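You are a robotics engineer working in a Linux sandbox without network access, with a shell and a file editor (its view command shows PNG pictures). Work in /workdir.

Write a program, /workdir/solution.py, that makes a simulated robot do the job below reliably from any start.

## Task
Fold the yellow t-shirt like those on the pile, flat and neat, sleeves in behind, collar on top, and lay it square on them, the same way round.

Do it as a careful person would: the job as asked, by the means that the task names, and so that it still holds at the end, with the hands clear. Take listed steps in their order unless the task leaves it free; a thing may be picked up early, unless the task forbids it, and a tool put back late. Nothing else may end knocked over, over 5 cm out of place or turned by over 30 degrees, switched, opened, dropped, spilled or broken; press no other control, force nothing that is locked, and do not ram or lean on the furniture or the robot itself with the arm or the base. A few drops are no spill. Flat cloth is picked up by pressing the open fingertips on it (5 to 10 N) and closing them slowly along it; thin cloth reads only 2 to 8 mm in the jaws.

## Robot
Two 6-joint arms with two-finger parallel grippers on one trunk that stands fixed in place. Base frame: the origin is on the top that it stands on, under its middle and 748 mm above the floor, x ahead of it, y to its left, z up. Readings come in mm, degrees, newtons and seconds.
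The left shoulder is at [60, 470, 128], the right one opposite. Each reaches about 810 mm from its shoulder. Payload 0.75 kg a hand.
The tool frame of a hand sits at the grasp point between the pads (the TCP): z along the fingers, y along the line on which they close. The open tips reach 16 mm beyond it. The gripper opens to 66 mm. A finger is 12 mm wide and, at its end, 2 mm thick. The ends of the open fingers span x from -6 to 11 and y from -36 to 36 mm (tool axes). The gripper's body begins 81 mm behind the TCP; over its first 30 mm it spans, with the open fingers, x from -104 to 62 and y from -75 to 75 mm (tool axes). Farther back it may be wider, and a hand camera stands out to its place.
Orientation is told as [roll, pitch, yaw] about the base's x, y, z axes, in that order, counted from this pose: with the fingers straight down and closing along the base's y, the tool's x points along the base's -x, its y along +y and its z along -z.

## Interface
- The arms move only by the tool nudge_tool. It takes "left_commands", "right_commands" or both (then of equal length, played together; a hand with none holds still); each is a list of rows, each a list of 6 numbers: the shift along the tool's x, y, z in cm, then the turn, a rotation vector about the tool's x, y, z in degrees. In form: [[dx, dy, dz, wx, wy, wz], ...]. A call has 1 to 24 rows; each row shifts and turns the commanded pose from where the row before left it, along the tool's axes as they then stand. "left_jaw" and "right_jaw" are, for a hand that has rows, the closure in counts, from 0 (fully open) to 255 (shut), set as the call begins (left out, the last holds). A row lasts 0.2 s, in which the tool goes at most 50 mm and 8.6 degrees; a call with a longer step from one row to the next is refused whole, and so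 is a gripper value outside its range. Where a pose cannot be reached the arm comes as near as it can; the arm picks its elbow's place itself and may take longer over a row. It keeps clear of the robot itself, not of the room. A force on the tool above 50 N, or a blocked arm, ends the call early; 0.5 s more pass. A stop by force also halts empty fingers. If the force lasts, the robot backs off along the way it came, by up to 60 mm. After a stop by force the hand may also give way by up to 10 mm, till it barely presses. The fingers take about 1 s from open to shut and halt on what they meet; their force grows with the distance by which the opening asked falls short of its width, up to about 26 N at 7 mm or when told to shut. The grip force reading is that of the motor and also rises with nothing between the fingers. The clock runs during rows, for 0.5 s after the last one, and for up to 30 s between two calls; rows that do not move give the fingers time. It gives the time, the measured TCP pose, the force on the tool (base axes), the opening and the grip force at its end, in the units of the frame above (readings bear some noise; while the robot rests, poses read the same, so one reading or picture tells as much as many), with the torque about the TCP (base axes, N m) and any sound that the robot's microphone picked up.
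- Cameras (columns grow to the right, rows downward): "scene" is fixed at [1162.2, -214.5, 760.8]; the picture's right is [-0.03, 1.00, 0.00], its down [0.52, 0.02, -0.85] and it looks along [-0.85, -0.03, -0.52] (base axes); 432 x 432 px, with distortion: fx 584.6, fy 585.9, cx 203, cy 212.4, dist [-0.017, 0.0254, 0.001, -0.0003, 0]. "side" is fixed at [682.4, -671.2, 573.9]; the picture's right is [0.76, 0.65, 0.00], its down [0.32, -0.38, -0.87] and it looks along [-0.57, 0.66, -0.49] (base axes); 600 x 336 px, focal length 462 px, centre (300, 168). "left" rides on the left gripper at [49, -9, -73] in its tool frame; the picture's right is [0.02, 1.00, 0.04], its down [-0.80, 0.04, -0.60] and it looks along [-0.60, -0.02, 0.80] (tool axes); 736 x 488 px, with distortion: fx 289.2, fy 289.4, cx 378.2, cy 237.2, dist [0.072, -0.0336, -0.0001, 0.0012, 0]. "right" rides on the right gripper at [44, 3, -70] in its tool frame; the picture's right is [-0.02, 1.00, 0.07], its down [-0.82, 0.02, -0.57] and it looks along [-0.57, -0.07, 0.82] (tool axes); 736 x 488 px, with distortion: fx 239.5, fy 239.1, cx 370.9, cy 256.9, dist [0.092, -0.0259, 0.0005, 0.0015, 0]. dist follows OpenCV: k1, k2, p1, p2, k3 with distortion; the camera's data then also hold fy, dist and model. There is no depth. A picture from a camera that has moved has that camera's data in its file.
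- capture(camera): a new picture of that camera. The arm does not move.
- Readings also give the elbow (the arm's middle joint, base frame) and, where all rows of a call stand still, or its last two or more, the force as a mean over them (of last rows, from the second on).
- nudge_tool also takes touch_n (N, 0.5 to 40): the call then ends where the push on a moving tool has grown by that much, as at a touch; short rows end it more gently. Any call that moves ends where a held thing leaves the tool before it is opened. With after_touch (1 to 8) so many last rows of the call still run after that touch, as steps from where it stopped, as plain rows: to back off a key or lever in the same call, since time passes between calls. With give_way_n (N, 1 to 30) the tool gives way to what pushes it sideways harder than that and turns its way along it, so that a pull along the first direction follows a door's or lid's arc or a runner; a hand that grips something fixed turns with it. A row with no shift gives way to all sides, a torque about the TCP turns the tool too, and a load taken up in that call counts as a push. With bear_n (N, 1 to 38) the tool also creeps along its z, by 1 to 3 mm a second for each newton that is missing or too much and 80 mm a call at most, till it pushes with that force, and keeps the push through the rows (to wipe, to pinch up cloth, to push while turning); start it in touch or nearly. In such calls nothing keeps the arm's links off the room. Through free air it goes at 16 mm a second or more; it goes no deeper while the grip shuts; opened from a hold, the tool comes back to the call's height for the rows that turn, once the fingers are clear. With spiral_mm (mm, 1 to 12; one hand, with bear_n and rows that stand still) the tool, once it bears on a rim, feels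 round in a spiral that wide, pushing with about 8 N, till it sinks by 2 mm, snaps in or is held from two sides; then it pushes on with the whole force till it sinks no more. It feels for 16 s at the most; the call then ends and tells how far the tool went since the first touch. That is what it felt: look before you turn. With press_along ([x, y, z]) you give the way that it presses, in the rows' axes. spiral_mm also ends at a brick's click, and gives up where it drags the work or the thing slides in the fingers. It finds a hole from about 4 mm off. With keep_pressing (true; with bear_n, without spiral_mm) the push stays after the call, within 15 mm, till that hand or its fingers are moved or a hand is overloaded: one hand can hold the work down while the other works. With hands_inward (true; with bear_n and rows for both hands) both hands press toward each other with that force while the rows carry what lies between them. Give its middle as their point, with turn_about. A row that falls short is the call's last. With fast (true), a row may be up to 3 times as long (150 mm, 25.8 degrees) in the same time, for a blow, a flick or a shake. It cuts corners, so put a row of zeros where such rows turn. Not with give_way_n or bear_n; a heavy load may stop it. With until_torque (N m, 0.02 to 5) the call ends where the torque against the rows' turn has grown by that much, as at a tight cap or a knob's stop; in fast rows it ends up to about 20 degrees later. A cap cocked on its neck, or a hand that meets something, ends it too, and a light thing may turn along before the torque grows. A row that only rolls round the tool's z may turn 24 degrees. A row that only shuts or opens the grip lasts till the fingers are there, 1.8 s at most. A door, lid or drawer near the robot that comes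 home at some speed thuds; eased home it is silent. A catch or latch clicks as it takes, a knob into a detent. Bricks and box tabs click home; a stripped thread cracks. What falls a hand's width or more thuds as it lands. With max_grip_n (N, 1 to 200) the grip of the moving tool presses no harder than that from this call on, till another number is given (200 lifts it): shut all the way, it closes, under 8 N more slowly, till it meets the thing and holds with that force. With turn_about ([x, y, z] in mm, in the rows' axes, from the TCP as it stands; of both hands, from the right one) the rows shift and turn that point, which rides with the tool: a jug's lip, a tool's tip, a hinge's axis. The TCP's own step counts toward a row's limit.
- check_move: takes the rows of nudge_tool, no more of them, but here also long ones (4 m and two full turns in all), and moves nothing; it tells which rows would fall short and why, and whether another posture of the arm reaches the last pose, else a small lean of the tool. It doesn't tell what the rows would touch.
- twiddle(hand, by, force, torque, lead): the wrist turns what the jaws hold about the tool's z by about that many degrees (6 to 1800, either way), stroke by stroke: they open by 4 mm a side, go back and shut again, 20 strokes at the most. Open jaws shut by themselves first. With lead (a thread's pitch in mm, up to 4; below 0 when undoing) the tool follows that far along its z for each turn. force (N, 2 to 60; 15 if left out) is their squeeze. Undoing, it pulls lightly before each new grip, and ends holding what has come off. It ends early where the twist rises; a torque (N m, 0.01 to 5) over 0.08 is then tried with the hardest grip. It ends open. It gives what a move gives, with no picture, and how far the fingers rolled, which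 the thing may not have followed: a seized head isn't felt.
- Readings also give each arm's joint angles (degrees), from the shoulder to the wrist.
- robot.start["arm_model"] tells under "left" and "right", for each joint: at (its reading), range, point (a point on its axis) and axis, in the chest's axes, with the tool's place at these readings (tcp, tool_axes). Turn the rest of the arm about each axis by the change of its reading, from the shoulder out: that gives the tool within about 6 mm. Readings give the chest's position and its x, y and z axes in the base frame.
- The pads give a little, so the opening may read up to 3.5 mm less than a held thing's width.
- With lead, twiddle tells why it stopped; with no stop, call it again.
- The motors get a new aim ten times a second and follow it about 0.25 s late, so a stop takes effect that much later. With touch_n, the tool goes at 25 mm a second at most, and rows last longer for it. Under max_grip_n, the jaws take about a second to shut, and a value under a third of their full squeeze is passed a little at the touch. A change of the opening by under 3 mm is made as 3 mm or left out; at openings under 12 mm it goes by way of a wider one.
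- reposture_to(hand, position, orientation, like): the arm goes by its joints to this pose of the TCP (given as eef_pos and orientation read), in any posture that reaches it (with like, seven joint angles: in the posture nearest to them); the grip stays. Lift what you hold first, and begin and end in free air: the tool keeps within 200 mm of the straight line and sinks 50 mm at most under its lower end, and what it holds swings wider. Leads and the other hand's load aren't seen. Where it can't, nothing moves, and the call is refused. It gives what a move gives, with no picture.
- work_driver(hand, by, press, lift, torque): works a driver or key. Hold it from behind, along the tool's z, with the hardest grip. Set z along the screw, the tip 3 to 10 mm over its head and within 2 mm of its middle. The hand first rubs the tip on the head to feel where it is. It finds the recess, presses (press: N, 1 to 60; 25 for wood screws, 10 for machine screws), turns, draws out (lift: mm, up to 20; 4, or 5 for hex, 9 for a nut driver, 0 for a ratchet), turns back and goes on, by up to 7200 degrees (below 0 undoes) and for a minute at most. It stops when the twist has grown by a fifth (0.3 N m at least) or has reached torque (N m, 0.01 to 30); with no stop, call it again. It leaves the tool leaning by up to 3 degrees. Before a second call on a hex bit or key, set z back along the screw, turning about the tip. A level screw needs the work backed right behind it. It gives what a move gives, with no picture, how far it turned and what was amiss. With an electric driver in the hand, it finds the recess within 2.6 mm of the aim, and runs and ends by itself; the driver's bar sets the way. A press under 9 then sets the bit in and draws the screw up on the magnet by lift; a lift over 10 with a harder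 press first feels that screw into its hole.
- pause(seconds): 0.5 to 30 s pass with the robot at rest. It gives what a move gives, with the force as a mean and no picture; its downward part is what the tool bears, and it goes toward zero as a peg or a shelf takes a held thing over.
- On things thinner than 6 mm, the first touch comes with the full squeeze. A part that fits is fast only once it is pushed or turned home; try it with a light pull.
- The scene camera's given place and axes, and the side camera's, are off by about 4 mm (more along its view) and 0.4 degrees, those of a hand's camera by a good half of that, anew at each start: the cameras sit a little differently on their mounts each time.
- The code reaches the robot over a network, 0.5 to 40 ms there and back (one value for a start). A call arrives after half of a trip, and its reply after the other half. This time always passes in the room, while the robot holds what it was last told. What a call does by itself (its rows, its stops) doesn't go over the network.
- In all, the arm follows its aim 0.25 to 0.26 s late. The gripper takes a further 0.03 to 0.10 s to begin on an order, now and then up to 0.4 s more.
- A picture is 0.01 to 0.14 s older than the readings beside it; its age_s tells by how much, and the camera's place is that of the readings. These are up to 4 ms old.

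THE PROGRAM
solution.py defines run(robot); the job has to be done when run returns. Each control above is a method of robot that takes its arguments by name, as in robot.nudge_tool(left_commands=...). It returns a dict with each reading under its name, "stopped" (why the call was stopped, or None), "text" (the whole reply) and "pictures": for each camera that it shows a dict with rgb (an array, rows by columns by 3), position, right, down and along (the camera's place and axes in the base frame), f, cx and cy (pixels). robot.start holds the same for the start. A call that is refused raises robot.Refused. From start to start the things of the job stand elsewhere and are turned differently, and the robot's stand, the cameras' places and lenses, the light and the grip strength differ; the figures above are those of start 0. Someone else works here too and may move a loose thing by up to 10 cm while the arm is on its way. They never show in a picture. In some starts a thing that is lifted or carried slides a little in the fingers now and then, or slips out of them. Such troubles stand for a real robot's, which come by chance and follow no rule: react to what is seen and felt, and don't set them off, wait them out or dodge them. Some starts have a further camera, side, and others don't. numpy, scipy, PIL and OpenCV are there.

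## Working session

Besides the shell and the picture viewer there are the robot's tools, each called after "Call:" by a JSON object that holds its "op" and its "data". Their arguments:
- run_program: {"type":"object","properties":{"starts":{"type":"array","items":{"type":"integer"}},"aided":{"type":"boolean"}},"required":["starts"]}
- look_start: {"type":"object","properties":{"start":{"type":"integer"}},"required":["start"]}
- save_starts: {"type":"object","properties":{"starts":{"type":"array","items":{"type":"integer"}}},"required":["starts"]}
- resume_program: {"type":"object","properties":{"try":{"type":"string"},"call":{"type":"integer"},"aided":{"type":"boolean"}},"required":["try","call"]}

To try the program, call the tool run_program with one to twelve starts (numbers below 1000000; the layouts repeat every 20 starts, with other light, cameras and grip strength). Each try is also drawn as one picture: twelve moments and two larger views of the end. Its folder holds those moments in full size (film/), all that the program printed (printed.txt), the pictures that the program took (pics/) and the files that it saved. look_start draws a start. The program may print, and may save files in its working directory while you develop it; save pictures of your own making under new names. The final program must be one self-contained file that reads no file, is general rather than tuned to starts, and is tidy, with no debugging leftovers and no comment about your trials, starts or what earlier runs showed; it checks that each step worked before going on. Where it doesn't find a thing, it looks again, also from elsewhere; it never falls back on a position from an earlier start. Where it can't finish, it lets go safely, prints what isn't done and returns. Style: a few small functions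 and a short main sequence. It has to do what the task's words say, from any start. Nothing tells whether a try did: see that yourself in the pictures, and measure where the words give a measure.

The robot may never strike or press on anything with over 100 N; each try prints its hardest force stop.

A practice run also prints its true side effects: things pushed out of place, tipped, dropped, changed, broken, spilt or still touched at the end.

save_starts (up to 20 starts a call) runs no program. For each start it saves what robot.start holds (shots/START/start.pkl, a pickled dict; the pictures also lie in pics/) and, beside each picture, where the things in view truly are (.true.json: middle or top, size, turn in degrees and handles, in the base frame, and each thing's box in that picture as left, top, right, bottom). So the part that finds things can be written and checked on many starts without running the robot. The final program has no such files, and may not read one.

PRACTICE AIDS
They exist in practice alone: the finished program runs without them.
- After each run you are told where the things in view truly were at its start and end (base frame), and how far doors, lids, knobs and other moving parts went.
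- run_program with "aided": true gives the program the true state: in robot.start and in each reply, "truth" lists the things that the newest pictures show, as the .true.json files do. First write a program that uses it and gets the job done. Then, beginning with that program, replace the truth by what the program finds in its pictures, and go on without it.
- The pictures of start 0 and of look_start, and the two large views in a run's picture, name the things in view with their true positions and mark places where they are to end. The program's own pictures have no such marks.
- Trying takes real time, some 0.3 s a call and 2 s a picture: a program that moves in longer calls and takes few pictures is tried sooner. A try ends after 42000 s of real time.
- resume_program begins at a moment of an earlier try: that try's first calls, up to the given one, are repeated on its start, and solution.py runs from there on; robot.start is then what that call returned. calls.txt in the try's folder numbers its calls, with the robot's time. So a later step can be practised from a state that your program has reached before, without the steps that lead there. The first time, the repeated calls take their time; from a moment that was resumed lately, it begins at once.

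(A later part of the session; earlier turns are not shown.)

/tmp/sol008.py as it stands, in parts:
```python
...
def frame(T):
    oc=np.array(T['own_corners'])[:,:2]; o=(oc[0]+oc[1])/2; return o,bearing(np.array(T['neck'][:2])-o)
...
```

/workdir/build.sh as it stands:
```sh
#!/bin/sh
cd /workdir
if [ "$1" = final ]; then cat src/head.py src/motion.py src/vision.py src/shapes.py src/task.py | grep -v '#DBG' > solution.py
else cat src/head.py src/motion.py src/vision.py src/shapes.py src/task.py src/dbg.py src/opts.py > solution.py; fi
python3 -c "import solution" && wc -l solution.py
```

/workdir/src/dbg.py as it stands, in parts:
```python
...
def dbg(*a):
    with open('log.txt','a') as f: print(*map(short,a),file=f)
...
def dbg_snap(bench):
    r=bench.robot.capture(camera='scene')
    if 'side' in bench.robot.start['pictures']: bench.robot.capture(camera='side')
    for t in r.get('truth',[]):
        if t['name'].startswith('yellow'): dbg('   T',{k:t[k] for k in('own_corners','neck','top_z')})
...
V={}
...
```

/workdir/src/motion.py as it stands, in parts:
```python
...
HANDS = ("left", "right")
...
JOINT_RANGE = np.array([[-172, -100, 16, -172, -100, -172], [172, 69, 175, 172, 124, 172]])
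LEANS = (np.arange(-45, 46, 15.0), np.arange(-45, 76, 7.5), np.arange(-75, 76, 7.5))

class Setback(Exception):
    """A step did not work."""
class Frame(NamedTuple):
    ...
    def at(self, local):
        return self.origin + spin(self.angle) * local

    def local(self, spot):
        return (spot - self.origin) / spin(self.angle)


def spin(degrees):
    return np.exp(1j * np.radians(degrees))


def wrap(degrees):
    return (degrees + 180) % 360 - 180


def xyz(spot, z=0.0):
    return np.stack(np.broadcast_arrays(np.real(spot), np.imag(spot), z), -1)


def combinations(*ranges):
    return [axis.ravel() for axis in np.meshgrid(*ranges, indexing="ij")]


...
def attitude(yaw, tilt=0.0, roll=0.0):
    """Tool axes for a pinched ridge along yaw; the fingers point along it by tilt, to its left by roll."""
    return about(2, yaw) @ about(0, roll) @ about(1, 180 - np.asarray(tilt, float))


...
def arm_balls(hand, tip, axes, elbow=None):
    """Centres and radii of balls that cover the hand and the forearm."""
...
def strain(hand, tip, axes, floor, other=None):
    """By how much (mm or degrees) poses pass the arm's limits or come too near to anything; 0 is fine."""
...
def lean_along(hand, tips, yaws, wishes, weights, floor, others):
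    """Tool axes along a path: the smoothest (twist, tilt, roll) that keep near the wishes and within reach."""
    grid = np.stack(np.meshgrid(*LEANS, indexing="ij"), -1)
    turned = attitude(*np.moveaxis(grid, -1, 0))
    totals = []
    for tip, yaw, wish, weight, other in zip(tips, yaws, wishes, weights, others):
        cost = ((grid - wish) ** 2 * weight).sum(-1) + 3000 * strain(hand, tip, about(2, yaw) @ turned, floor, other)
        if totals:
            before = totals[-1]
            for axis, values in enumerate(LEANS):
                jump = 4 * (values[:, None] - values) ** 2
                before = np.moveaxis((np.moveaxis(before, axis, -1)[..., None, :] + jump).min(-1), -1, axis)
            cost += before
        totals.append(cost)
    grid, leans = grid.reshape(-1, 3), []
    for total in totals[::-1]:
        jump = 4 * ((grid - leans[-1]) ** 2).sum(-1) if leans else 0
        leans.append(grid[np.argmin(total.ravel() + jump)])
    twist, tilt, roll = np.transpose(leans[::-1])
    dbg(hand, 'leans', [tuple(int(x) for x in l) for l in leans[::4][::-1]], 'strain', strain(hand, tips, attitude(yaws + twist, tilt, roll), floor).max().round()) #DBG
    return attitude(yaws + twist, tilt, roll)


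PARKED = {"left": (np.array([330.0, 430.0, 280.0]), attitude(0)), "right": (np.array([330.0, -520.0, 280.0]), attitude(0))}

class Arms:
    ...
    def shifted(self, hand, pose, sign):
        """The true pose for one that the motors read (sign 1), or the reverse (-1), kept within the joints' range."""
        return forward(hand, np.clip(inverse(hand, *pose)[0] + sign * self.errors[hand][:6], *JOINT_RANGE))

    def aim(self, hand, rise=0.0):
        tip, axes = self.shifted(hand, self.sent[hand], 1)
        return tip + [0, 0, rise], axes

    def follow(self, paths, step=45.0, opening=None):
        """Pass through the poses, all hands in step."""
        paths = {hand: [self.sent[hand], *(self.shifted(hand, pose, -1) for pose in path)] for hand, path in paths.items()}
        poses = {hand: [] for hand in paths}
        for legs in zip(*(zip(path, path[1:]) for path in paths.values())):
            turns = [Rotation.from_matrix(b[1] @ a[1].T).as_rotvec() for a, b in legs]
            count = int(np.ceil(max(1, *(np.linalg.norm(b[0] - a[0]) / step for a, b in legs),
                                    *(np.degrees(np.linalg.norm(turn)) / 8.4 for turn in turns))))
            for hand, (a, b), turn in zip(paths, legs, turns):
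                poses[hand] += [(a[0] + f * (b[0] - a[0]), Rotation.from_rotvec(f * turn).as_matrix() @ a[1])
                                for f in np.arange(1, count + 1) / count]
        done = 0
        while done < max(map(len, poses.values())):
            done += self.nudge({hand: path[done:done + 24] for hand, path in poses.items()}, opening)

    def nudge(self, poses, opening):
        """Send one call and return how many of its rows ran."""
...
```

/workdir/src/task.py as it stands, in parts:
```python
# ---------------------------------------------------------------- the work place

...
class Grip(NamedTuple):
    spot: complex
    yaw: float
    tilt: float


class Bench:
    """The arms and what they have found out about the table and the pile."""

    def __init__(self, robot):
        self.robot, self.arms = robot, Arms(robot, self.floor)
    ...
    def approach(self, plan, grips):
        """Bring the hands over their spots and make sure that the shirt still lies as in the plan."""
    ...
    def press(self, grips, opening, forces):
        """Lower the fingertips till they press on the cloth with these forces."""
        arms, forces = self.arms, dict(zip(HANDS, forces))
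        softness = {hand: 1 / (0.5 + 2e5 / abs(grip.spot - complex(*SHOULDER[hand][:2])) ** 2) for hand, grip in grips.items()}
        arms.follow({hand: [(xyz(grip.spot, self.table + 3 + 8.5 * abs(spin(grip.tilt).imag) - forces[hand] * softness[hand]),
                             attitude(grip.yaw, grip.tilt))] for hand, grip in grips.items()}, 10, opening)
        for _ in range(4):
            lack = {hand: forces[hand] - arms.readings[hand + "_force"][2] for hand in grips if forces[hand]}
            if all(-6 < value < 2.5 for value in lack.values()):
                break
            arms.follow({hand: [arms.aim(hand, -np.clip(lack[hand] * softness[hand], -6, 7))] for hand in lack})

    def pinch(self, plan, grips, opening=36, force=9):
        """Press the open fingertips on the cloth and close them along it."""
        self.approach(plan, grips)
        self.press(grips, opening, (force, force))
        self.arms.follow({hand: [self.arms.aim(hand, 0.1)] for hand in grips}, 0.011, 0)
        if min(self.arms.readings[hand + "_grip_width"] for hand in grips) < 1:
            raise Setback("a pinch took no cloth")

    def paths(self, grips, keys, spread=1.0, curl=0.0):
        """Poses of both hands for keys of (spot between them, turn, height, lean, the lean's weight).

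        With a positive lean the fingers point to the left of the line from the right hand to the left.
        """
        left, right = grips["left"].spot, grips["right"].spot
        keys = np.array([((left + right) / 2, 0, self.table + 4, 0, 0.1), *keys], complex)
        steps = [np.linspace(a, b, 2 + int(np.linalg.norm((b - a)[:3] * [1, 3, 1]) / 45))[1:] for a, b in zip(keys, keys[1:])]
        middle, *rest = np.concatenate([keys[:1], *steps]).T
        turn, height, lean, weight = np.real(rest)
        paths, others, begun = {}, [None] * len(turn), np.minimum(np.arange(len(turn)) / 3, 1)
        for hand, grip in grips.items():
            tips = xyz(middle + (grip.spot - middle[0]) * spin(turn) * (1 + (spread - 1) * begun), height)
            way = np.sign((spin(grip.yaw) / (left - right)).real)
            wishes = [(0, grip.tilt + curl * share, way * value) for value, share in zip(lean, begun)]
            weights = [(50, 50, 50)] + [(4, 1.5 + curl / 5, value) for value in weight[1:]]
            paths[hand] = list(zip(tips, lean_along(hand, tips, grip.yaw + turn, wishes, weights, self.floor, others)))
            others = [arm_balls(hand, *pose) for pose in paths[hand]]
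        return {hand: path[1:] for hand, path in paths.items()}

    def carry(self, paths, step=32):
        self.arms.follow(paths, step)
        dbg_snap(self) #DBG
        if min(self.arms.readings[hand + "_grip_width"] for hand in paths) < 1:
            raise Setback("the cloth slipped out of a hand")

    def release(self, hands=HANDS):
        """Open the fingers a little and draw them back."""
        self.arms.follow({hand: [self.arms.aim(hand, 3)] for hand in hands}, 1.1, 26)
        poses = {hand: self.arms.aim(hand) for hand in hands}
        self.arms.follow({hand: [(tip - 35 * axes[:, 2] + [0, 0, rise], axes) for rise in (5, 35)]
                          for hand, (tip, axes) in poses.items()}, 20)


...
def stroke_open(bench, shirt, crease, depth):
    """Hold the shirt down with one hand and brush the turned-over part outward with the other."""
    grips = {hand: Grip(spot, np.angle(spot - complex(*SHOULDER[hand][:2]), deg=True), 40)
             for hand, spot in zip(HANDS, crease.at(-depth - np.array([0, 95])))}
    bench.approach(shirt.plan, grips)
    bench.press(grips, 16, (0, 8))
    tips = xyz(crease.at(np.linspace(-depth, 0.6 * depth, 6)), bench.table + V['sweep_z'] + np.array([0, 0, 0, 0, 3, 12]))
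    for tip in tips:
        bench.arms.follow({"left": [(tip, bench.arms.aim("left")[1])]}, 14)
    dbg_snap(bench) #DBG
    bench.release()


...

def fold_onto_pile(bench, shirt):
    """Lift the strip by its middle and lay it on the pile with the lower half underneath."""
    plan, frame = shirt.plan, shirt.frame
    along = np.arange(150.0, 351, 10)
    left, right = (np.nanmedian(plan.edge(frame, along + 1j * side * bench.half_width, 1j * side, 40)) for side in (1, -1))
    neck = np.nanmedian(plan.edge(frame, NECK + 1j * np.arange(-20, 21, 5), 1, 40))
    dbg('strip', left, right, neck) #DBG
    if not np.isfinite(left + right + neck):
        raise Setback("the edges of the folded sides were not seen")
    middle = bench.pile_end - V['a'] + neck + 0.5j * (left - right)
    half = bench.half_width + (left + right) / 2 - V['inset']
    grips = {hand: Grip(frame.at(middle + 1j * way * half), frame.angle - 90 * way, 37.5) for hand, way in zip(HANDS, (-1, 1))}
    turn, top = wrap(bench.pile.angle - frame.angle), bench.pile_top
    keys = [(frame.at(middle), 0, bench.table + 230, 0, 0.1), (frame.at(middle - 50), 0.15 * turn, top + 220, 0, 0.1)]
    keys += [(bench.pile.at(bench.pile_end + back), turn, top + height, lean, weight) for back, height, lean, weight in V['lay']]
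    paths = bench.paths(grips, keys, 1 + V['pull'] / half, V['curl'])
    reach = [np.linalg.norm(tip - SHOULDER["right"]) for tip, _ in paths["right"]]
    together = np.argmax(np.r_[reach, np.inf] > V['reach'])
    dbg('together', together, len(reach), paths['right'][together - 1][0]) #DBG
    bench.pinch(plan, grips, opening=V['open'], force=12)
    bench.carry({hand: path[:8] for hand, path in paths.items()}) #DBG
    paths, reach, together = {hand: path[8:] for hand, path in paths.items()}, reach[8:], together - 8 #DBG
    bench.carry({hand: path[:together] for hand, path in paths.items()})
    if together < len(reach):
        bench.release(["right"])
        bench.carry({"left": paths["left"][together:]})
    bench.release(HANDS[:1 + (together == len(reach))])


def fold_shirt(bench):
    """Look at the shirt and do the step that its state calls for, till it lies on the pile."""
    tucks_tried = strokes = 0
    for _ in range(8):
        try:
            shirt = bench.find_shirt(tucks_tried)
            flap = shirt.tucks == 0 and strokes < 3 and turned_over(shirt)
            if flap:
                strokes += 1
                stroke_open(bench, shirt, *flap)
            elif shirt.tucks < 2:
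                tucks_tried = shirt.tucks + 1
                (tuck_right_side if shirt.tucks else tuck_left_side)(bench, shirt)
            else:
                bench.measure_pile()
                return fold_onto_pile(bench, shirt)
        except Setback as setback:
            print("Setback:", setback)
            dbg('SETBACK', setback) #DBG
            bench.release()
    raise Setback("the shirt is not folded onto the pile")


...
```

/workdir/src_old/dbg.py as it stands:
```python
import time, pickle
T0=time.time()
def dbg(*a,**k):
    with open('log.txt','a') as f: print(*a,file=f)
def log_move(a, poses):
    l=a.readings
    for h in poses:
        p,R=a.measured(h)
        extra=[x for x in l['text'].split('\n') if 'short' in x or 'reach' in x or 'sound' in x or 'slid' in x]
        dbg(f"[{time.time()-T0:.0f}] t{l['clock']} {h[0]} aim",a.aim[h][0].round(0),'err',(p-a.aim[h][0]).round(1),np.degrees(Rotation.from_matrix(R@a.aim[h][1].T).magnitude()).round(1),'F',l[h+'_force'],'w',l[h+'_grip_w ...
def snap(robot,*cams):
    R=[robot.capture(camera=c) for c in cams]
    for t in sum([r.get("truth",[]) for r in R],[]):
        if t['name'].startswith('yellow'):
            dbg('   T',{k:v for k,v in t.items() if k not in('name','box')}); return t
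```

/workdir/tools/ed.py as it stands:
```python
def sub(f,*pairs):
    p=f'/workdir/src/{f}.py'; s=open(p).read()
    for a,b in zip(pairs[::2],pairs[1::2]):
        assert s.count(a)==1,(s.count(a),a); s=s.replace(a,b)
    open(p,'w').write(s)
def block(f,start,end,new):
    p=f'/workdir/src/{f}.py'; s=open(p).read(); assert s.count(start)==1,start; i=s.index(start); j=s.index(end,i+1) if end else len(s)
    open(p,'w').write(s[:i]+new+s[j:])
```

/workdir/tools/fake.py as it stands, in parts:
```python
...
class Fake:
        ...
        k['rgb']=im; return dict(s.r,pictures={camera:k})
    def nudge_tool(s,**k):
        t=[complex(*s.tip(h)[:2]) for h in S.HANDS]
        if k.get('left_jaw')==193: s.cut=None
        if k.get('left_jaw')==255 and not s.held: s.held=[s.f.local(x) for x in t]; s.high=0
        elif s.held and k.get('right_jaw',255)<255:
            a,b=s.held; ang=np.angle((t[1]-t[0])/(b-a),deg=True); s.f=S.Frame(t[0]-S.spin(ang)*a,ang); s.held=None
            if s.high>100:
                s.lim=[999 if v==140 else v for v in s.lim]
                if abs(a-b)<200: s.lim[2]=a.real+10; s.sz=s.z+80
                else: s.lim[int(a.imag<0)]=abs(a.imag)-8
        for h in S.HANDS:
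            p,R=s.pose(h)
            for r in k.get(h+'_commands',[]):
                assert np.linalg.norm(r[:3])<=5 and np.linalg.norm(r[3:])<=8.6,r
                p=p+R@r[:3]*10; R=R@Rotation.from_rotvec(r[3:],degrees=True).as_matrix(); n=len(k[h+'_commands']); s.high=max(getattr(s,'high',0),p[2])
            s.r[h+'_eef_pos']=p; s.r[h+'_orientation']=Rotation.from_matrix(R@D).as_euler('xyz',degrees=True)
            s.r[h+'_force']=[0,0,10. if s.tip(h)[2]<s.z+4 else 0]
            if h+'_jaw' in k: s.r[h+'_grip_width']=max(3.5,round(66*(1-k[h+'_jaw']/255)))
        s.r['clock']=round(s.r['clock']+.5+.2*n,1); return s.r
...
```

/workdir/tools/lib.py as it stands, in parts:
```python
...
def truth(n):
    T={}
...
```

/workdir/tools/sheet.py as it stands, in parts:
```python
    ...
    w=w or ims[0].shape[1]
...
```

View /workdir/view/a.png

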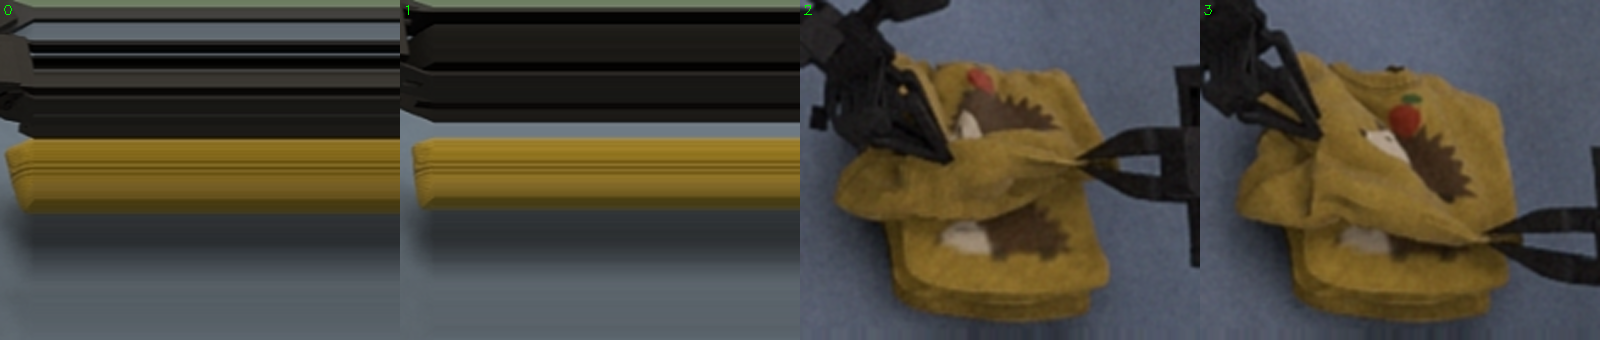

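```bash
cd /workdir && cat > tools/pile_err.py <<'E'
exec(open('/workdir/tools/lib.py').read())
R=[]
for d in sorted(sum([glob.glob(f'runs/{r}_*') for r in sys.argv[1:]],[])):
    if not os.path.exists(d+'/log.txt'): continue
    n=int(d.split('start')[1]); P=truth(n)[1]; F=Frame(complex(*P['centre'][:2]),P['yaw']+90); t=open(d+'/log.txt').read(); out=[]
    h=re.findall(r'^calib.*\} (\S+)',t,re.M)
    for m in re.findall(r'^pile \[\S+ (\S+)\] \((\S+),(\S+)\) (\S+) (\S+) (\S+) (\S+)',t,re.M):
        a,x,y,s,top,hw,end=map(float,m); e=F.local(x+1j*y); out.append([e.real,e.imag,wrap(a-F.angle),top-P['centre'][2]-10,hw,end,float(h[0])-3-P['centre'][2]+52])
    if out: R+=out; print(n,*np.array(out))
print(np.mean(R,0),np.std(R,0))
E
python3 tools/pile_err.py 010 011
```

```text
40 [  0.2  -5.    0.3  -1.9  81.2 206.5   0.1] [ -0.8  -5.    0.6  -2.9  81.5 206.5   0.1]
41 [  1.6  -4.2   0.3  -5.7  82.4 206.5   0.3] [  1.   -4.9   0.5  -4.7  81.9 208.    0.3]
43 [  2.4  -6.3   0.4  -5.2  81.3 208.5  -2.2] [  3.1  -8.4   0.6  -4.2  81.7 209.5  -2.2]
45 [  0.9  -5.   -0.3  -6.6  81.5 206.5  -0.6] [  1.9  -6.   -0.1  -4.6  80.7 207.5  -0.6]
48 [ -1.3   1.8  -0.1  -3.4  81.1 207.5   1.6] [ -1.3   1.8  -0.1  -1.4  80.3 208.5   1.6]
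50 [  1.4  -0.3  -0.7  -0.6  80.7 208.5   0.4] [  2.2   0.2  -0.4   0.4  80.8 208.5   0.4]
51 [  8.9  -5.8   0.6  -0.5  80.4 208.5  -0.5] [  8.9  -5.8   0.6  -3.5  80.9 208.5  -0.5]
53 [  0.3  -2.2   0.2  -1.5  81.6 207.5   0.5] [ -0.6  -1.9   0.5  -1.5  81.4 207.    0.5]
55 [  0.7   0.8   0.3   0.   80.9 209.    6. ]
57 [  2.4  -5.9  -0.5   0.9  80.3 209.5  -1.1] [  1.1  -6.3  -0.3   0.9  79.9 209.5  -1.1]
61 [  0.3  -5.6   0.3  -5.8  82.8 206.5   0.2] [  0.3  -5.6   0.6  -3.8  81.6 208.    0.2]
62 [ -4.4   5.5   0.5   1.6  80.7 208.    3.6] [ -3.5   5.4   0.3  -0.4  81.5 208.5   3.6]
64 [  2.    0.3  -0.1  -0.8  81.  208.5   0.2] [  1.    0.2   0.3  -1.8  81.3 208.5   0.2]
66 [ -3.5  -2.1  -1.4 -10.5  84.  205.    1.5] [ -2.6  -1.8  -1.7 -10.5  83.6 205.5   1.5]
68 [ -3.1   2.8   0.6  -3.   81.1 208.5   0. ]
69 [  6.1  -0.4   0.2  -3.   81.  206.5  -1. ] [  6.1  -0.4   0.3   0.   80.4 208.5  -1. ]
70 [  4.5   0.4  -0.8   0.   80.6 208.5   0. ] [  5.3   1.   -0.4   2.   80.3 209.5   0. ]
74 [  6.   -3.    0.2  -3.7  81.2 207.5  -1.7] [  6.   -3.    0.2  -5.7  81.4 208.   -1.7]
76 [ -0.4   1.4   0.5  -2.   81.1 207.5   1. ] [ -0.4   1.4   0.4  -3.   81.5 208.5   1. ]
77 [  0.3  -3.6  -0.5  -6.8  81.5 208.5  -0.8] [  0.3  -3.6  -0.4  -4.8  80.7 207.5  -0.8]
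78 [ -2.2   0.6   0.2  -5.9  82.4 206.5   0.1]
[  1.3  -2.    0.   -2.9  81.3 207.8   0.2] [3.2 3.4 0.5 2.9 0.8 1.1 1.6]
```

```bash
cd /workdir && cat > /tmp/e.py <<'E'
exec(open('/workdir/tools/ed.py').read())
block('motion','    def follow','    def nudge','''    def follow(self, paths, step=45.0, opening=None):
        """Pass through the poses, all hands in step."""
        paths = {hand: [self.shifted(hand, pose, -1) for pose in path] for hand, path in paths.items()}
        for _ in range(9):
            paths = in_steps({hand: [self.sent[hand], *path] for hand, path in paths.items()}, step)
            done = self.nudge({hand: path[:24] for hand, path in paths.items()}, opening)
            paths = {hand: path[done:] for hand, path in paths.items()}
            if not any(paths.values()):
                return
        raise Setback("an arm could not follow its path")

''')
sub('motion','''PARKED = {''','''def in_steps(paths, step):
    """The paths from their first poses on, cut into equally many steps that are short enough for a row."""
    poses = {hand: [] for hand in paths}
    for legs in zip(*(zip(path, path[1:]) for path in paths.values())):
        turns = [Rotation.from_matrix(b[1] @ a[1].T).as_rotvec() for a, b in legs]
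        count = int(0.999 + max(1, *(np.linalg.norm(b[0] - a[0]) / step for a, b in legs),
                                *(np.degrees(np.linalg.norm(turn)) / 8.4 for turn in turns)))
        for hand, (a, b), turn in zip(paths, legs, turns):
            poses[hand] += [(a[0] + share * (b[0] - a[0]), Rotation.from_rotvec(share * turn).as_matrix() @ a[1])
                            for share in np.arange(1, count + 1) / count]
    return poses


PARKED = {''','LEANS = (np.arange(-45, 46, 15.0)','LEANS = (np.arange(-45, 46, 7.5)',
"[tuple(int(x) for x in l) for l in leans[::4][::-1]]","[tuple(int(x) for x in l) for l in leans[::3][::-1]]")
sub('task','def paths(self, grips, keys, spread=1.0, curl=0.0):','def paths(self, grips, keys, spread=1.0, curl=0.0, firmness=1.0):',
'[(4, 1.5 + curl / 5, value) for value in weight[1:]]','[(4 * firmness, 1.5 * firmness, value) for value in weight[1:]]')
block('task','    def release','# ------------','''    def release(self, opening=26, distance=35):
        """Open the fingers, draw them back and lift them."""
        arms = self.arms
        arms.follow({hand: [arms.aim(hand, 3)] for hand in HANDS}, 0.8, opening)
        poses = {hand: arms.aim(hand) for hand in HANDS}
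        arms.follow({hand: [(tip - distance * axes[:, 2] + [0, 0, rise], axes) for rise in (5, 30)]
                     for hand, (tip, axes) in poses.items()}, 20)


''')
block('task','''    grips = {hand: Grip(spot, np.angle(spot - complex''','    dbg_snap(bench) #DBG\n    bench.release()','''    spots = {"right": crease.at(np.array([-depth - 100])), "left": crease.at(np.linspace(-depth - 5, 0.5 * depth, 5))}
    yaw, tilt = combinations(np.arange(0, 360, 15), np.arange(-37.5, 46, 7.5))
    axes, grips, other = attitude(yaw, tilt), {}, None
    for hand, way in (("right", 1), ("left", -1)):
        tips = xyz(spots[hand], bench.table + np.array([[8], [55], [90]])).reshape(-1, 1, 3)
        best = np.argmin(strain(hand, tips, axes, bench.floor, other).sum(0) + 5 * (tilt < 0)
                         + 20 * np.linalg.norm(axes[..., 2] - attitude(crease.angle, 30 * way)[:, 2], axis=1))
        dbg(hand, strain(hand, tips, axes[best], bench.floor, other).ravel()) #DBG
        grips[hand], other = Grip(spots[hand][0], yaw[best], tilt[best]), arm_balls(hand, tips[0, 0], axes[best])
    bench.approach(shirt.plan, grips)
    bench.press(grips, 16, (0, 8))
    tips = xyz(spots["left"], bench.table + 4 + grips["left"].heel() + np.array([0, 0, 0, 2, 10]))
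    bench.arms.follow({"left": [(tip, axes[best]) for tip in tips]}, 14)
''')
sub('task','''    tilt: float

''','''    tilt: float

    def heel(self):
        """How far the corner of a tilted fingertip reaches below its middle."""
        return 8.5 * abs(spin(self.tilt).imag)

''','self.table + 3 + 8.5 * abs(spin(grip.tilt).imag) - forces','self.table + 3 + grip.heel() - forces')
block('task','    grips = {hand: Grip(frame.at(middle + 1j * way * half)','def fold_shirt','''    tilt, lean, end = landing(bench, half)
    grips = {hand: Grip(frame.at(middle + 1j * way * half), frame.angle - 90 * way, tilt) for hand, way in zip(HANDS, (-1, 1))}
    turn, top, early = wrap(bench.pile.angle - frame.angle), bench.pile_top, min(0, lean / 3)
    keys = [(frame.at(middle), 0, bench.table + 230, 0, 0.1), (frame.at(middle - 50), 0.15 * turn, top + 220, 0, 0.1)]
    keys += [(bench.pile.at(bench.pile_end + back + 1j * end.imag), turn, top + height, early + share * (lean - early), weight)
             for back, height, share, weight in ((V['b0'] + 5, 210, 0, 0.1), (V['b0'], 168, 0, 0.3), (V['b1'], 112, 0.3, 0.3),
                                                 (50 + end.real / 2, 58, 0.8, 0.5), (end.real, 31, 1, 3))]
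    paths = bench.paths(grips, keys, 1, V['curl'], 4)
    bench.pinch(plan, grips, opening=60, force=12)
    bench.carry({hand: path[:-5] for hand, path in paths.items()}) #DBG
    paths = {hand: path[-5:] for hand, path in paths.items()} #DBG
    bench.carry(paths)
    bench.release(V['ro'], 55)


''')
sub('task','def fold_onto_pile','''def landing(bench, half):
    """The fingers' tilt and lean and their place behind the pile's far edge, as good as the right arm's reach allows.

    The more the fingers point forward, the farther the fold falls ahead of them when they open.
    """
    tilt, lean, short = combinations((37.5, 45), np.arange(-60, 46, 7.5), np.arange(0, 11, 5))
    end = np.interp(lean, (-60, 0, 45), (52, 38, 20)) + short * (1 + 0.8j)
    tips = xyz(bench.pile.at(bench.pile_end + end + 1j * half), bench.pile_top + 31)
    cost = 30 * strain("right", tips, attitude(bench.pile.angle - 90, tilt + V['curl'], lean), bench.floor) + 3 * tilt - lean + 15 * short
    best = cost.argmin()
    dbg('landing', tilt[best], lean[best], end[best], cost[best]) #DBG
    return tilt[best], lean[best], end[best]


def fold_onto_pile''')
E
python3 /tmp/e.py; cat > src/opts.py <<'E'
BASE=dict(a=10,inset=42,s1=6,s2=4,curl=15,b0=212,b1=122,ro=38)
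OPTS={}
E
./build.sh; (python3 tools/fake.py 3 5 7 12 19 & python3 tools/fake.py 8 10 11 13 18; wait) >/dev/null; for n in 3 5 7 12 19 8 10 11 13 18; do echo == $n; grep -E "^(left|right) \[|SETB" /tmp/fake$n/log.txt | cut -c1-150;  grep -A2 "^landing" /tmp/fake$n/log.txt | cut -c1-170; done
```

```text
883 solution.py
== 3
landing 37.5 -22.5 (43,0) 135.0
left leans [[0 45 0] [0 45 -7] [0 52 -7] [0 52 0] [0 52 7] [0 52 7] [0 52 15] [0 52 15]] strain 0.00
right leans [[0 45 0] [0 52 -7] [0 52 -15] [0 52 -15] [0 52 -15] [0 52 -15] [0 52 -15] [0 52 -22]] strain 0.00
== 5
landing 45.0 -60.0 (52,0) 195.0
left leans [[0 52 0] [0 60 0] [0 60 0] [0 60 7] [0 60 15] [0 60 22] [0 60 30] [0 60 60]] strain 0.00
right leans [[0 52 -15] [0 60 -37] [0 60 -30] [0 60 -30] [0 60 -30] [0 60 -30] [0 60 -37] [0 60 -60]] strain 0.00
== 7
right [0. 0. 0.]
left [0. 0. 0. 0. 0. 0. 0. 0. 0. 0. 0. 0. 0. 0. 0.]
landing 37.5 -30.0 (45,0) 142.5
left leans [[0 45 0] [0 45 -7] [0 45 -7] [0 52 0] [0 52 15] [0 52 37] [7 37 60] [7 22 37]] strain 0.00
right leans [[0 45 0] [0 52 -22] [0 52 -22] [0 52 -22] [0 52 -22] [0 52 -22] [0 52 -22] [0 52 -30]] strain 0.00
== 12
landing 37.5 -37.5 (47,0) 150.0
left leans [[0 45 0] [0 45 0] [0 45 0] [0 52 7] [0 52 7] [0 52 15] [0 52 22] [0 52 22]] strain 0.00
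right leans [[0 45 0] [0 52 -22] [0 52 -22] [0 52 -22] [0 52 -22] [0 52 -22] [0 52 -22] [0 52 -37]] strain 0.00
== 19
landing 37.5 -60.0 (62,8) 322.5
left leans [[0 45 0] [0 52 0] [0 52 0] [0 52 7] [0 52 7] [0 52 15] [0 52 22] [0 52 30] [0 52 52]] strain 0.00
right leans [[0 45 0] [0 52 -22] [0 52 -37] [0 52 -37] [0 52 -37] [0 52 -37] [0 60 -52] [0 52 -52] [0 52 -60]] strain 0.00
== 8
right [0. 0. 0.]
left [ 0.   0.   0.   0.  19.2  0.8  0.   0.   0.   0.   6.1  0.   0.   0.   0. ]
landing 37.5 15.0 (32,0) 97.5
left leans [[0 37 0] [0 52 0] [0 52 -15] [0 52 0] [0 52 0] [0 52 0] [0 52 0] [0 45 7] [0 37 -15]] strain 0.00
right leans [[0 37 0] [0 52 -15] [0 52 -37] [0 52 -37] [0 52 -15] [0 52 0] [0 52 7] [0 52 7] [0 52 7]] strain 0.00
== 10
right [0. 0. 0.]
left [ 0.  0.  0.  0. 21.  0.  0.  0.  0.  0.  0.  0.  0.  0.  0.]
landing 37.5 45.0 (20,0) 67.5
left leans [[0 37 0] [0 52 -22] [0 52 -22] [0 52 -15] [0 52 -15] [0 52 -15] [0 52 -15] [0 52 -15] [0 52 -22] [0 52 -37]] strain 0.00
right leans [[0 37 0] [0 52 0] [0 52 -7] [0 52 0] [0 52 0] [0 52 0] [0 52 7] [0 52 15] [0 45 30] [0 52 37]] strain 0.00
== 11
landing 37.5 30.0 (26,0) 82.5
left leans [[0 45 0] [0 45 0] [0 45 -15] [0 52 -15] [0 52 -15] [0 52 -15] [0 52 -15] [0 52 -15] [0 52 -22]] strain 0.00
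right leans [[0 45 0] [0 52 -15] [0 52 -22] [0 52 0] [0 52 0] [0 52 0] [0 52 0] [0 52 15] [0 52 22]] strain 0.00
== 13
landing 37.5 45.0 (20,0) 67.5
left leans [[0 45 0] [0 52 -7] [0 52 -15] [0 52 -7] [0 52 0] [0 52 0] [0 52 0] [-7 30 -22] [0 52 -45]] strain 0.00
right leans [[0 45 0] [0 52 -22] [0 52 -22] [0 52 0] [0 52 22] [0 52 45] [0 52 45] [0 52 37] [0 52 37]] strain 0.00
== 18
right [0. 0. 0.]
left [0. 0. 0. 0. 0. 0. 0. 0. 0. 0. 0. 0. 0. 0. 0.]
landing 37.5 -22.5 (43,0) 135.0
left leans [[0 45 0] [0 52 -7] [0 52 0] [0 52 0] [0 52 7] [0 52 7] [0 52 15] [7 52 30]] strain 0.00
right leans [[0 45 -15] [0 52 -37] [0 52 -45] [0 52 -22] [0 52 -22] [0 52 -22] [0 52 -22] [0 52 -22]] strain 0.00
```

```bash
cd /workdir && cat > src/opts.py <<'E'
BASE=dict(a=10,inset=42,s1=6,s2=4,curl=15,b0=212,b1=122,ro=38)
OPTS={14:dict(b0=198,b1=110),13:dict(b0=198,b1=110),9:dict(curl=7.5),15:dict(inset=50,curl=15),10:dict(b0=225,b1=130)}
E
./build.sh
```

```text
883 solution.py
```

Call:
{"op": "run_program", "data": {"starts": [83,85,88,89,90,91,92,93,94,95,98,99], "aided": true}}

```text
start 83: the program ran to its end; ended at 238 s after 108 calls; force stops 0; side effects: none; picture: runs/012_start83/film.png
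truly, at the start (base frame, mm): yellow t-shirt middle [398.0, -200.0, -2.0], its own corners (two of the hem, then the upper outer ends) [[205.0, -37.0, -3.0], [185.0, -337.0, -3.0], [486.0, -435.0, -2.0], [508.0, 21.0, 7.0]], the middle of its top edge [575.0, -209.0, -3.0], 100% lying open; folded yellow t-shirt middle [408.0, 197.0, 46.0], turned 96.0 degrees; folded yellow t-shirt middle [408.0, 188.0, 26.0], turned 97.0 degrees; folded yellow t-shirt middle [412.0, 195.0, 5.0], turned 95.0 degrees; price stand middle [94.0, 330.0, 51.0], turned 21.0 degrees
truly, at the end (base frame, mm): yellow t-shirt middle [393.0, 189.0, 74.0], its own corners (two of the hem, then the upper outer ends) [[334.0, 160.0, 81.0], [333.0, 240.0, 60.0], [321.0, 215.0, 69.0], [348.0, 187.0, 81.0]], the middle of its top edge [305.0, 175.0, 44.0], 29% lying open; folded yellow t-shirt middle [410.0, 178.0, 46.0], turned 90.0 degrees; price stand middle [94.0, 330.0, 51.0], turned 21.0 degrees; folded yellow t-shirt middle [406.0, 171.0, 26.0], turned 90.0 degrees; folded yellow t-shirt middle [411.0, 180.0, 5.0], turned 88.0 degrees

start 85: the program ran to its end; ended at 435 s after 193 calls; force stops 0; side effects: none; picture: runs/012_start85/film.png
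truly, at the start (base frame, mm): yellow t-shirt middle [420.0, -193.0, -3.0], its own corners (two of the hem, then the upper outer ends) [[228.0, -34.0, -4.0], [209.0, -333.0, -4.0], [435.0, -291.0, 16.0], [540.0, 23.0, -4.0]], the middle of its top edge [599.0, -213.0, -4.0], 98% lying open; folded yellow t-shirt middle [498.0, 201.0, 45.0], turned 91.0 degrees; folded yellow t-shirt middle [497.0, 193.0, 24.0], turned 92.0 degrees; folded yellow t-shirt middle [502.0, 200.0, 4.0], turned 89.0 degrees; price stand middle [112.0, 328.0, 50.0], turned 26.0 degrees
truly, at the end (base frame, mm): yellow t-shirt middle [343.0, -150.0, 6.0], its own corners (two of the hem, then the upper outer ends) [[389.0, 51.0, -3.0], [351.0, 46.0, -4.0], [231.0, -207.0, -5.0], [410.0, -258.0, -4.0]], the middle of its top edge [311.0, -318.0, -4.0], 51% lying open; folded yellow t-shirt middle [497.0, 193.0, 24.0], turned 92.0 degrees; folded yellow t-shirt middle [498.0, 201.0, 45.0], turned 91.0 degrees; folded yellow t-shirt middle [502.0, 200.0, 4.0], turned 89.0 degrees
Setback: the shirt is no longer where it was seen
Setback: the shirt is no longer where it was seen
Setback: the shirt is no longer where it was seen
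Setback: the shirt is no longer where it was seen
Setback: the shirt is no longer where it was seen
Setback: the shirt is no longer where it was seen
Not done: the shirt is not folded onto the pile

start 88: the program ran to its end; ended at 283 s after 131 calls; force stops 0; side effects: none; picture: runs/012_start88/film.png
truly, at the start (base frame, mm): yellow t-shirt middle [348.0, -135.0, -5.0], its own corners (two of the hem, then the upper outer ends) [[98.0, -148.0, -6.0], [291.0, -372.0, -6.0], [576.0, -232.0, -6.0], [280.0, -76.0, 6.0]], the middle of its top edge [480.0, -8.0, -6.0], 94% lying open; folded yellow t-shirt middle [154.0, 187.0, 43.0], turned 118.0 degrees; folded yellow t-shirt middle [156.0, 183.0, 22.0], turned 119.0 degrees; folded yellow t-shirt middle [159.0, 192.0, 2.0], turned 117.0 degrees
truly, at the end (base frame, mm): yellow t-shirt middle [147.0, 193.0, 70.0], its own corners (two of the hem, then the upper outer ends) [[111.0, 124.0, 71.0], [87.0, 180.0, 73.0], [98.0, 184.0, 76.0], [105.0, 194.0, 62.0]], the middle of its top edge [47.0, 171.0, 58.0], 27% lying open; folded yellow t-shirt middle [154.0, 187.0, 43.0], turned 118.0 degrees; folded yellow t-shirt middle [156.0, 183.0, 22.0], turned 119.0 degrees; folded yellow t-shirt middle [159.0, 192.0, 2.0], turned 117.0 degrees

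start 89: the program ran to its end; ended at 242 s after 106 calls; force stops 0; side effects: none; picture: runs/012_start89/film.png
truly, at the start (base frame, mm): yellow t-shirt middle [267.0, -215.0, -6.0], its own corners (two of the hem, then the upper outer ends) [[81.0, -43.0, -6.0], [47.0, -342.0, -5.0], [342.0, -456.0, -5.0], [394.0, 2.0, -5.0]], the middle of its top edge [447.0, -236.0, -6.0], 100% lying open; folded yellow t-shirt middle [347.0, 152.0, 43.0], turned 84.0 degrees; folded yellow t-shirt middle [345.0, 146.0, 22.0], turned 86.0 degrees; folded yellow t-shirt middle [351.0, 153.0, 2.0], turned 83.0 degrees
truly, at the end (base frame, mm): yellow t-shirt middle [343.0, 161.0, 70.0], its own corners (two of the hem, then the upper outer ends) [[264.0, 151.0, 62.0], [266.0, 203.0, 61.0], [294.0, 215.0, 72.0], [305.0, 165.0, 62.0]], the middle of its top edge [249.0, 169.0, 52.0], 26% lying open; folded yellow t-shirt middle [347.0, 152.0, 43.0], turned 84.0 degrees; folded yellow t-shirt middle [345.0, 146.0, 22.0], turned 86.0 degrees; folded yellow t-shirt middle [351.0, 153.0, 2.0], turned 83.0 degrees

start 90: the program ran to its end; ended at 282 s after 132 calls; force stops 0; side effects: none; picture: runs/012_start90/film.png
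truly, at the start (base frame, mm): yellow t-shirt middle [246.0, -187.0, -5.0], its own corners (two of the hem, then the upper outer ends) [[123.0, -175.0, 16.0], [41.0, -335.0, -5.0], [348.0, -411.0, -7.0], [339.0, 48.0, -6.0]], the middle of its top edge [424.0, -180.0, -7.0], 97% lying open; folded yellow t-shirt middle [263.0, 188.0, 42.0], turned 58.0 degrees; folded yellow t-shirt middle [265.0, 183.0, 22.0], turned 59.0 degrees; folded yellow t-shirt middle [273.0, 183.0, 1.0], turned 56.0 degrees
truly, at the end (base frame, mm): yellow t-shirt middle [271.0, 196.0, 68.0], its own corners (two of the hem, then the upper outer ends) [[151.0, 183.0, 63.0], [234.0, 284.0, 67.0], [274.0, 294.0, 52.0], [211.0, 218.0, 58.0]], the middle of its top edge [190.0, 247.0, 62.0], 29% lying open; folded yellow t-shirt middle [263.0, 188.0, 42.0], turned 58.0 degrees; folded yellow t-shirt middle [265.0, 183.0, 22.0], turned 59.0 degrees; folded yellow t-shirt middle [273.0, 183.0, 1.0], turned 56.0 degrees

start 91: the program ran to its end; ended at 247 s after 112 calls; force stops 0; side effects: none; picture: runs/012_start91/film.png
truly, at the start (base frame, mm): yellow t-shirt middle [269.0, -163.0, 1.0], its own corners (two of the hem, then the upper outer ends) [[57.0, -32.0, 0.0], [79.0, -332.0, 0.0], [334.0, -273.0, 31.0], [358.0, 67.0, 0.0]], the middle of its top edge [450.0, -158.0, 0.0], 97% lying open; folded yellow t-shirt middle [298.0, 231.0, 49.0], turned 82.0 degrees; folded yellow t-shirt middle [298.0, 226.0, 28.0], turned 83.0 degrees; folded yellow t-shirt middle [305.0, 232.0, 8.0], turned 80.0 degrees
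truly, at the end (base frame, mm): yellow t-shirt middle [299.0, 235.0, 73.0], its own corners (two of the hem, then the upper outer ends) [[214.0, 212.0, 52.0], [228.0, 271.0, 58.0], [251.0, 201.0, 81.0], [251.0, 238.0, 73.0]], the middle of its top edge [220.0, 253.0, 43.0], 25% lying open; folded yellow t-shirt middle [326.0, 226.0, 49.0], turned 82.0 degrees; folded yellow t-shirt middle [298.0, 226.0, 28.0], turned 83.0 degrees; folded yellow t-shirt middle [305.0, 231.0, 8.0], turned 80.0 degrees

start 92: the program ran to its end; ended at 230 s after 104 calls; force stops 0; side effects: none; picture: runs/012_start92/film.png
truly, at the start (base frame, mm): yellow t-shirt middle [408.0, -163.0, -6.0], its own corners (two of the hem, then the upper outer ends) [[188.0, -36.0, -8.0], [222.0, -335.0, -7.0], [525.0, -357.0, -3.0], [484.0, 76.0, -7.0]], the middle of its top edge [587.0, -145.0, -8.0], 100% lying open; folded yellow t-shirt middle [376.0, 230.0, 41.0], turned 102.0 degrees; folded yellow t-shirt middle [376.0, 222.0, 21.0], turned 103.0 degrees; folded yellow t-shirt middle [380.0, 229.0, 1.0], turned 101.0 degrees
truly, at the end (base frame, mm): yellow t-shirt middle [367.0, 232.0, 68.0], its own corners (two of the hem, then the upper outer ends) [[317.0, 181.0, 57.0], [291.0, 254.0, 58.0], [326.0, 244.0, 57.0], [327.0, 198.0, 61.0]], the middle of its top edge [266.0, 226.0, 41.0], 27% lying open; folded yellow t-shirt middle [376.0, 230.0, 41.0], turned 102.0 degrees; folded yellow t-shirt middle [376.0, 222.0, 21.0], turned 103.0 degrees; folded yellow t-shirt middle [380.0, 229.0, 1.0], turned 101.0 degrees

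start 93: the program ran to its end; ended at 257 s after 116 calls; force stops 0; side effects: none; picture: runs/012_start93/film.png
truly, at the start (base frame, mm): yellow t-shirt middle [338.0, -126.0, -6.0], its own corners (two of the hem, then the upper outer ends) [[83.0, -143.0, -6.0], [271.0, -233.0, 1.0], [558.0, -250.0, -7.0], [272.0, 112.0, -6.0]], the middle of its top edge [477.0, -20.0, -7.0], 96% lying open; folded yellow t-shirt middle [100.0, 198.0, 42.0], turned 108.0 degrees; folded yellow t-shirt middle [103.0, 195.0, 21.0], turned 109.0 degrees; folded yellow t-shirt middle [106.0, 203.0, 1.0], turned 107.0 degrees
truly, at the end (base frame, mm): yellow t-shirt middle [104.0, 191.0, 70.0], its own corners (two of the hem, then the upper outer ends) [[36.0, 101.0, 60.0], [34.0, 193.0, 60.0], [73.0, 148.0, 81.0], [36.0, 153.0, 58.0]], the middle of its top edge [14.0, 169.0, 60.0], 27% lying open; folded yellow t-shirt middle [100.0, 198.0, 42.0], turned 108.0 degrees; folded yellow t-shirt middle [103.0, 195.0, 21.0], turned 109.0 degrees; folded yellow t-shirt middle [106.0, 203.0, 1.0], turned 107.0 degrees

start 94: the program ran to its end; ended at 257 s after 113 calls; force stops 0; side effects: none; picture: runs/012_start94/film.png
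truly, at the start (base frame, mm): yellow t-shirt middle [292.0, -193.0, -1.0], its own corners (two of the hem, then the upper outer ends) [[83.0, -48.0, -1.0], [91.0, -349.0, 0.0], [400.0, -420.0, 0.0], [387.0, 40.0, 0.0]], the middle of its top edge [472.0, -187.0, -1.0], 100% lying open; folded yellow t-shirt middle [355.0, 187.0, 48.0], turned 90.0 degrees; folded yellow t-shirt middle [353.0, 183.0, 27.0], turned 92.0 degrees; folded yellow t-shirt middle [359.0, 189.0, 7.0], turned 89.0 degrees
truly, at the end (base frame, mm): yellow t-shirt middle [345.0, 189.0, 73.0], its own corners (two of the hem, then the upper outer ends) [[257.0, 161.0, 68.0], [263.0, 209.0, 62.0], [306.0, 160.0, 87.0], [303.0, 192.0, 68.0]], the middle of its top edge [252.0, 195.0, 63.0], 27% lying open; folded yellow t-shirt middle [355.0, 187.0, 48.0], turned 90.0 degrees; folded yellow t-shirt middle [353.0, 183.0, 27.0], turned 92.0 degrees; folded yellow t-shirt middle [359.0, 189.0, 7.0], turned 89.0 degrees

start 95: the program ran to its end; ended at 249 s after 115 calls; force stops 0; side effects: none; picture: runs/012_start95/film.png
truly, at the start (base frame, mm): yellow t-shirt middle [334.0, -138.0, -6.0], its own corners (two of the hem, then the upper outer ends) [[92.0, -151.0, -8.0], [278.0, -386.0, -7.0], [356.0, -171.0, 6.0], [285.0, 101.0, -7.0]], the middle of its top edge [487.0, -35.0, -8.0], 92% lying open; folded yellow t-shirt middle [140.0, 198.0, 41.0], turned 131.0 degrees; folded yellow t-shirt middle [145.0, 192.0, 21.0], turned 133.0 degrees; folded yellow t-shirt middle [143.0, 201.0, 1.0], turned 130.0 degrees
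truly, at the end (base frame, mm): yellow t-shirt middle [123.0, 202.0, 68.0], its own corners (two of the hem, then the upper outer ends) [[102.0, 118.0, 58.0], [25.0, 194.0, 54.0], [86.0, 176.0, 78.0], [74.0, 178.0, 62.0]], the middle of its top edge [29.0, 185.0, 53.0], 25% lying open; folded yellow t-shirt middle [140.0, 198.0, 41.0], turned 131.0 degrees; folded yellow t-shirt middle [145.0, 192.0, 21.0], turned 133.0 degrees; folded yellow t-shirt middle [143.0, 201.0, 1.0], turned 130.0 degrees

start 98: the program ran to its end; ended at 155 s after 83 calls; force stops 0; side effects: none; picture: runs/012_start98/film.png
truly, at the start (base frame, mm): yellow t-shirt middle [342.0, -121.0, -7.0], its own corners (two of the hem, then the upper outer ends) [[90.0, -127.0, -8.0], [281.0, -360.0, -8.0], [567.0, -223.0, -8.0], [298.0, -45.0, 7.0]], the middle of its top edge [474.0, 2.0, -8.0], 96% lying open; folded yellow t-shirt middle [162.0, 217.0, 41.0], turned 132.0 degrees; folded yellow t-shirt middle [166.0, 212.0, 21.0], turned 133.0 degrees; folded yellow t-shirt middle [165.0, 221.0, 0.0], turned 131.0 degrees
truly, at the end (base frame, mm): yellow t-shirt middle [338.0, -109.0, -7.0], its own corners (two of the hem, then the upper outer ends) [[98.0, -119.0, -8.0], [284.0, -353.0, -8.0], [555.0, -212.0, -9.0], [269.0, 111.0, 0.0]], the middle of its top edge [464.0, 7.0, -8.0], 97% lying open; folded yellow t-shirt middle [162.0, 217.0, 41.0], turned 132.0 degrees; folded yellow t-shirt middle [166.0, 212.0, 21.0], turned 133.0 degrees; folded yellow t-shirt middle [165.0, 221.0, 0.0], turned 131.0 degrees
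Setback: an arm did not get where it was sent
Not done: stopped in row 3 (left hand): the arm was blocked (arm near the other arm); the commanded pose is now the measured one

start 99: the program ran to its end; ended at 407 s after 184 calls; force stops 0; side effects: none; picture: runs/012_start99/film.png
truly, at the start (base frame, mm): yellow t-shirt middle [439.0, -103.0, 2.0], its own corners (two of the hem, then the upper outer ends) [[241.0, 56.0, 1.0], [232.0, -245.0, 1.0], [520.0, -334.0, 3.0], [552.0, 122.0, 2.0]], the middle of its top edge [617.0, -113.0, 1.0], 100% lying open; folded yellow t-shirt middle [427.0, 272.0, 50.0], turned 81.0 degrees; folded yellow t-shirt middle [425.0, 267.0, 30.0], turned 82.0 degrees; folded yellow t-shirt middle [432.0, 272.0, 9.0], turned 80.0 degrees
truly, at the end (base frame, mm): yellow t-shirt middle [405.0, 249.0, 76.0], its own corners (two of the hem, then the upper outer ends) [[349.0, 228.0, 66.0], [334.0, 310.0, 61.0], [360.0, 227.0, 85.0], [366.0, 232.0, 74.0]], the middle of its top edge [319.0, 281.0, 47.0], 25% lying open
Setback: an arm could not follow its path
Setback: the shirt does not lie spread out on the table
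Setback: the shirt does not lie spread out on the table
Setback: the shirt does not lie spread out on the table
Setback: the shirt does not lie spread out on the table
Setback: the shirt does not lie spread out on the table
Not done: the shirt is not folded onto the pile
```

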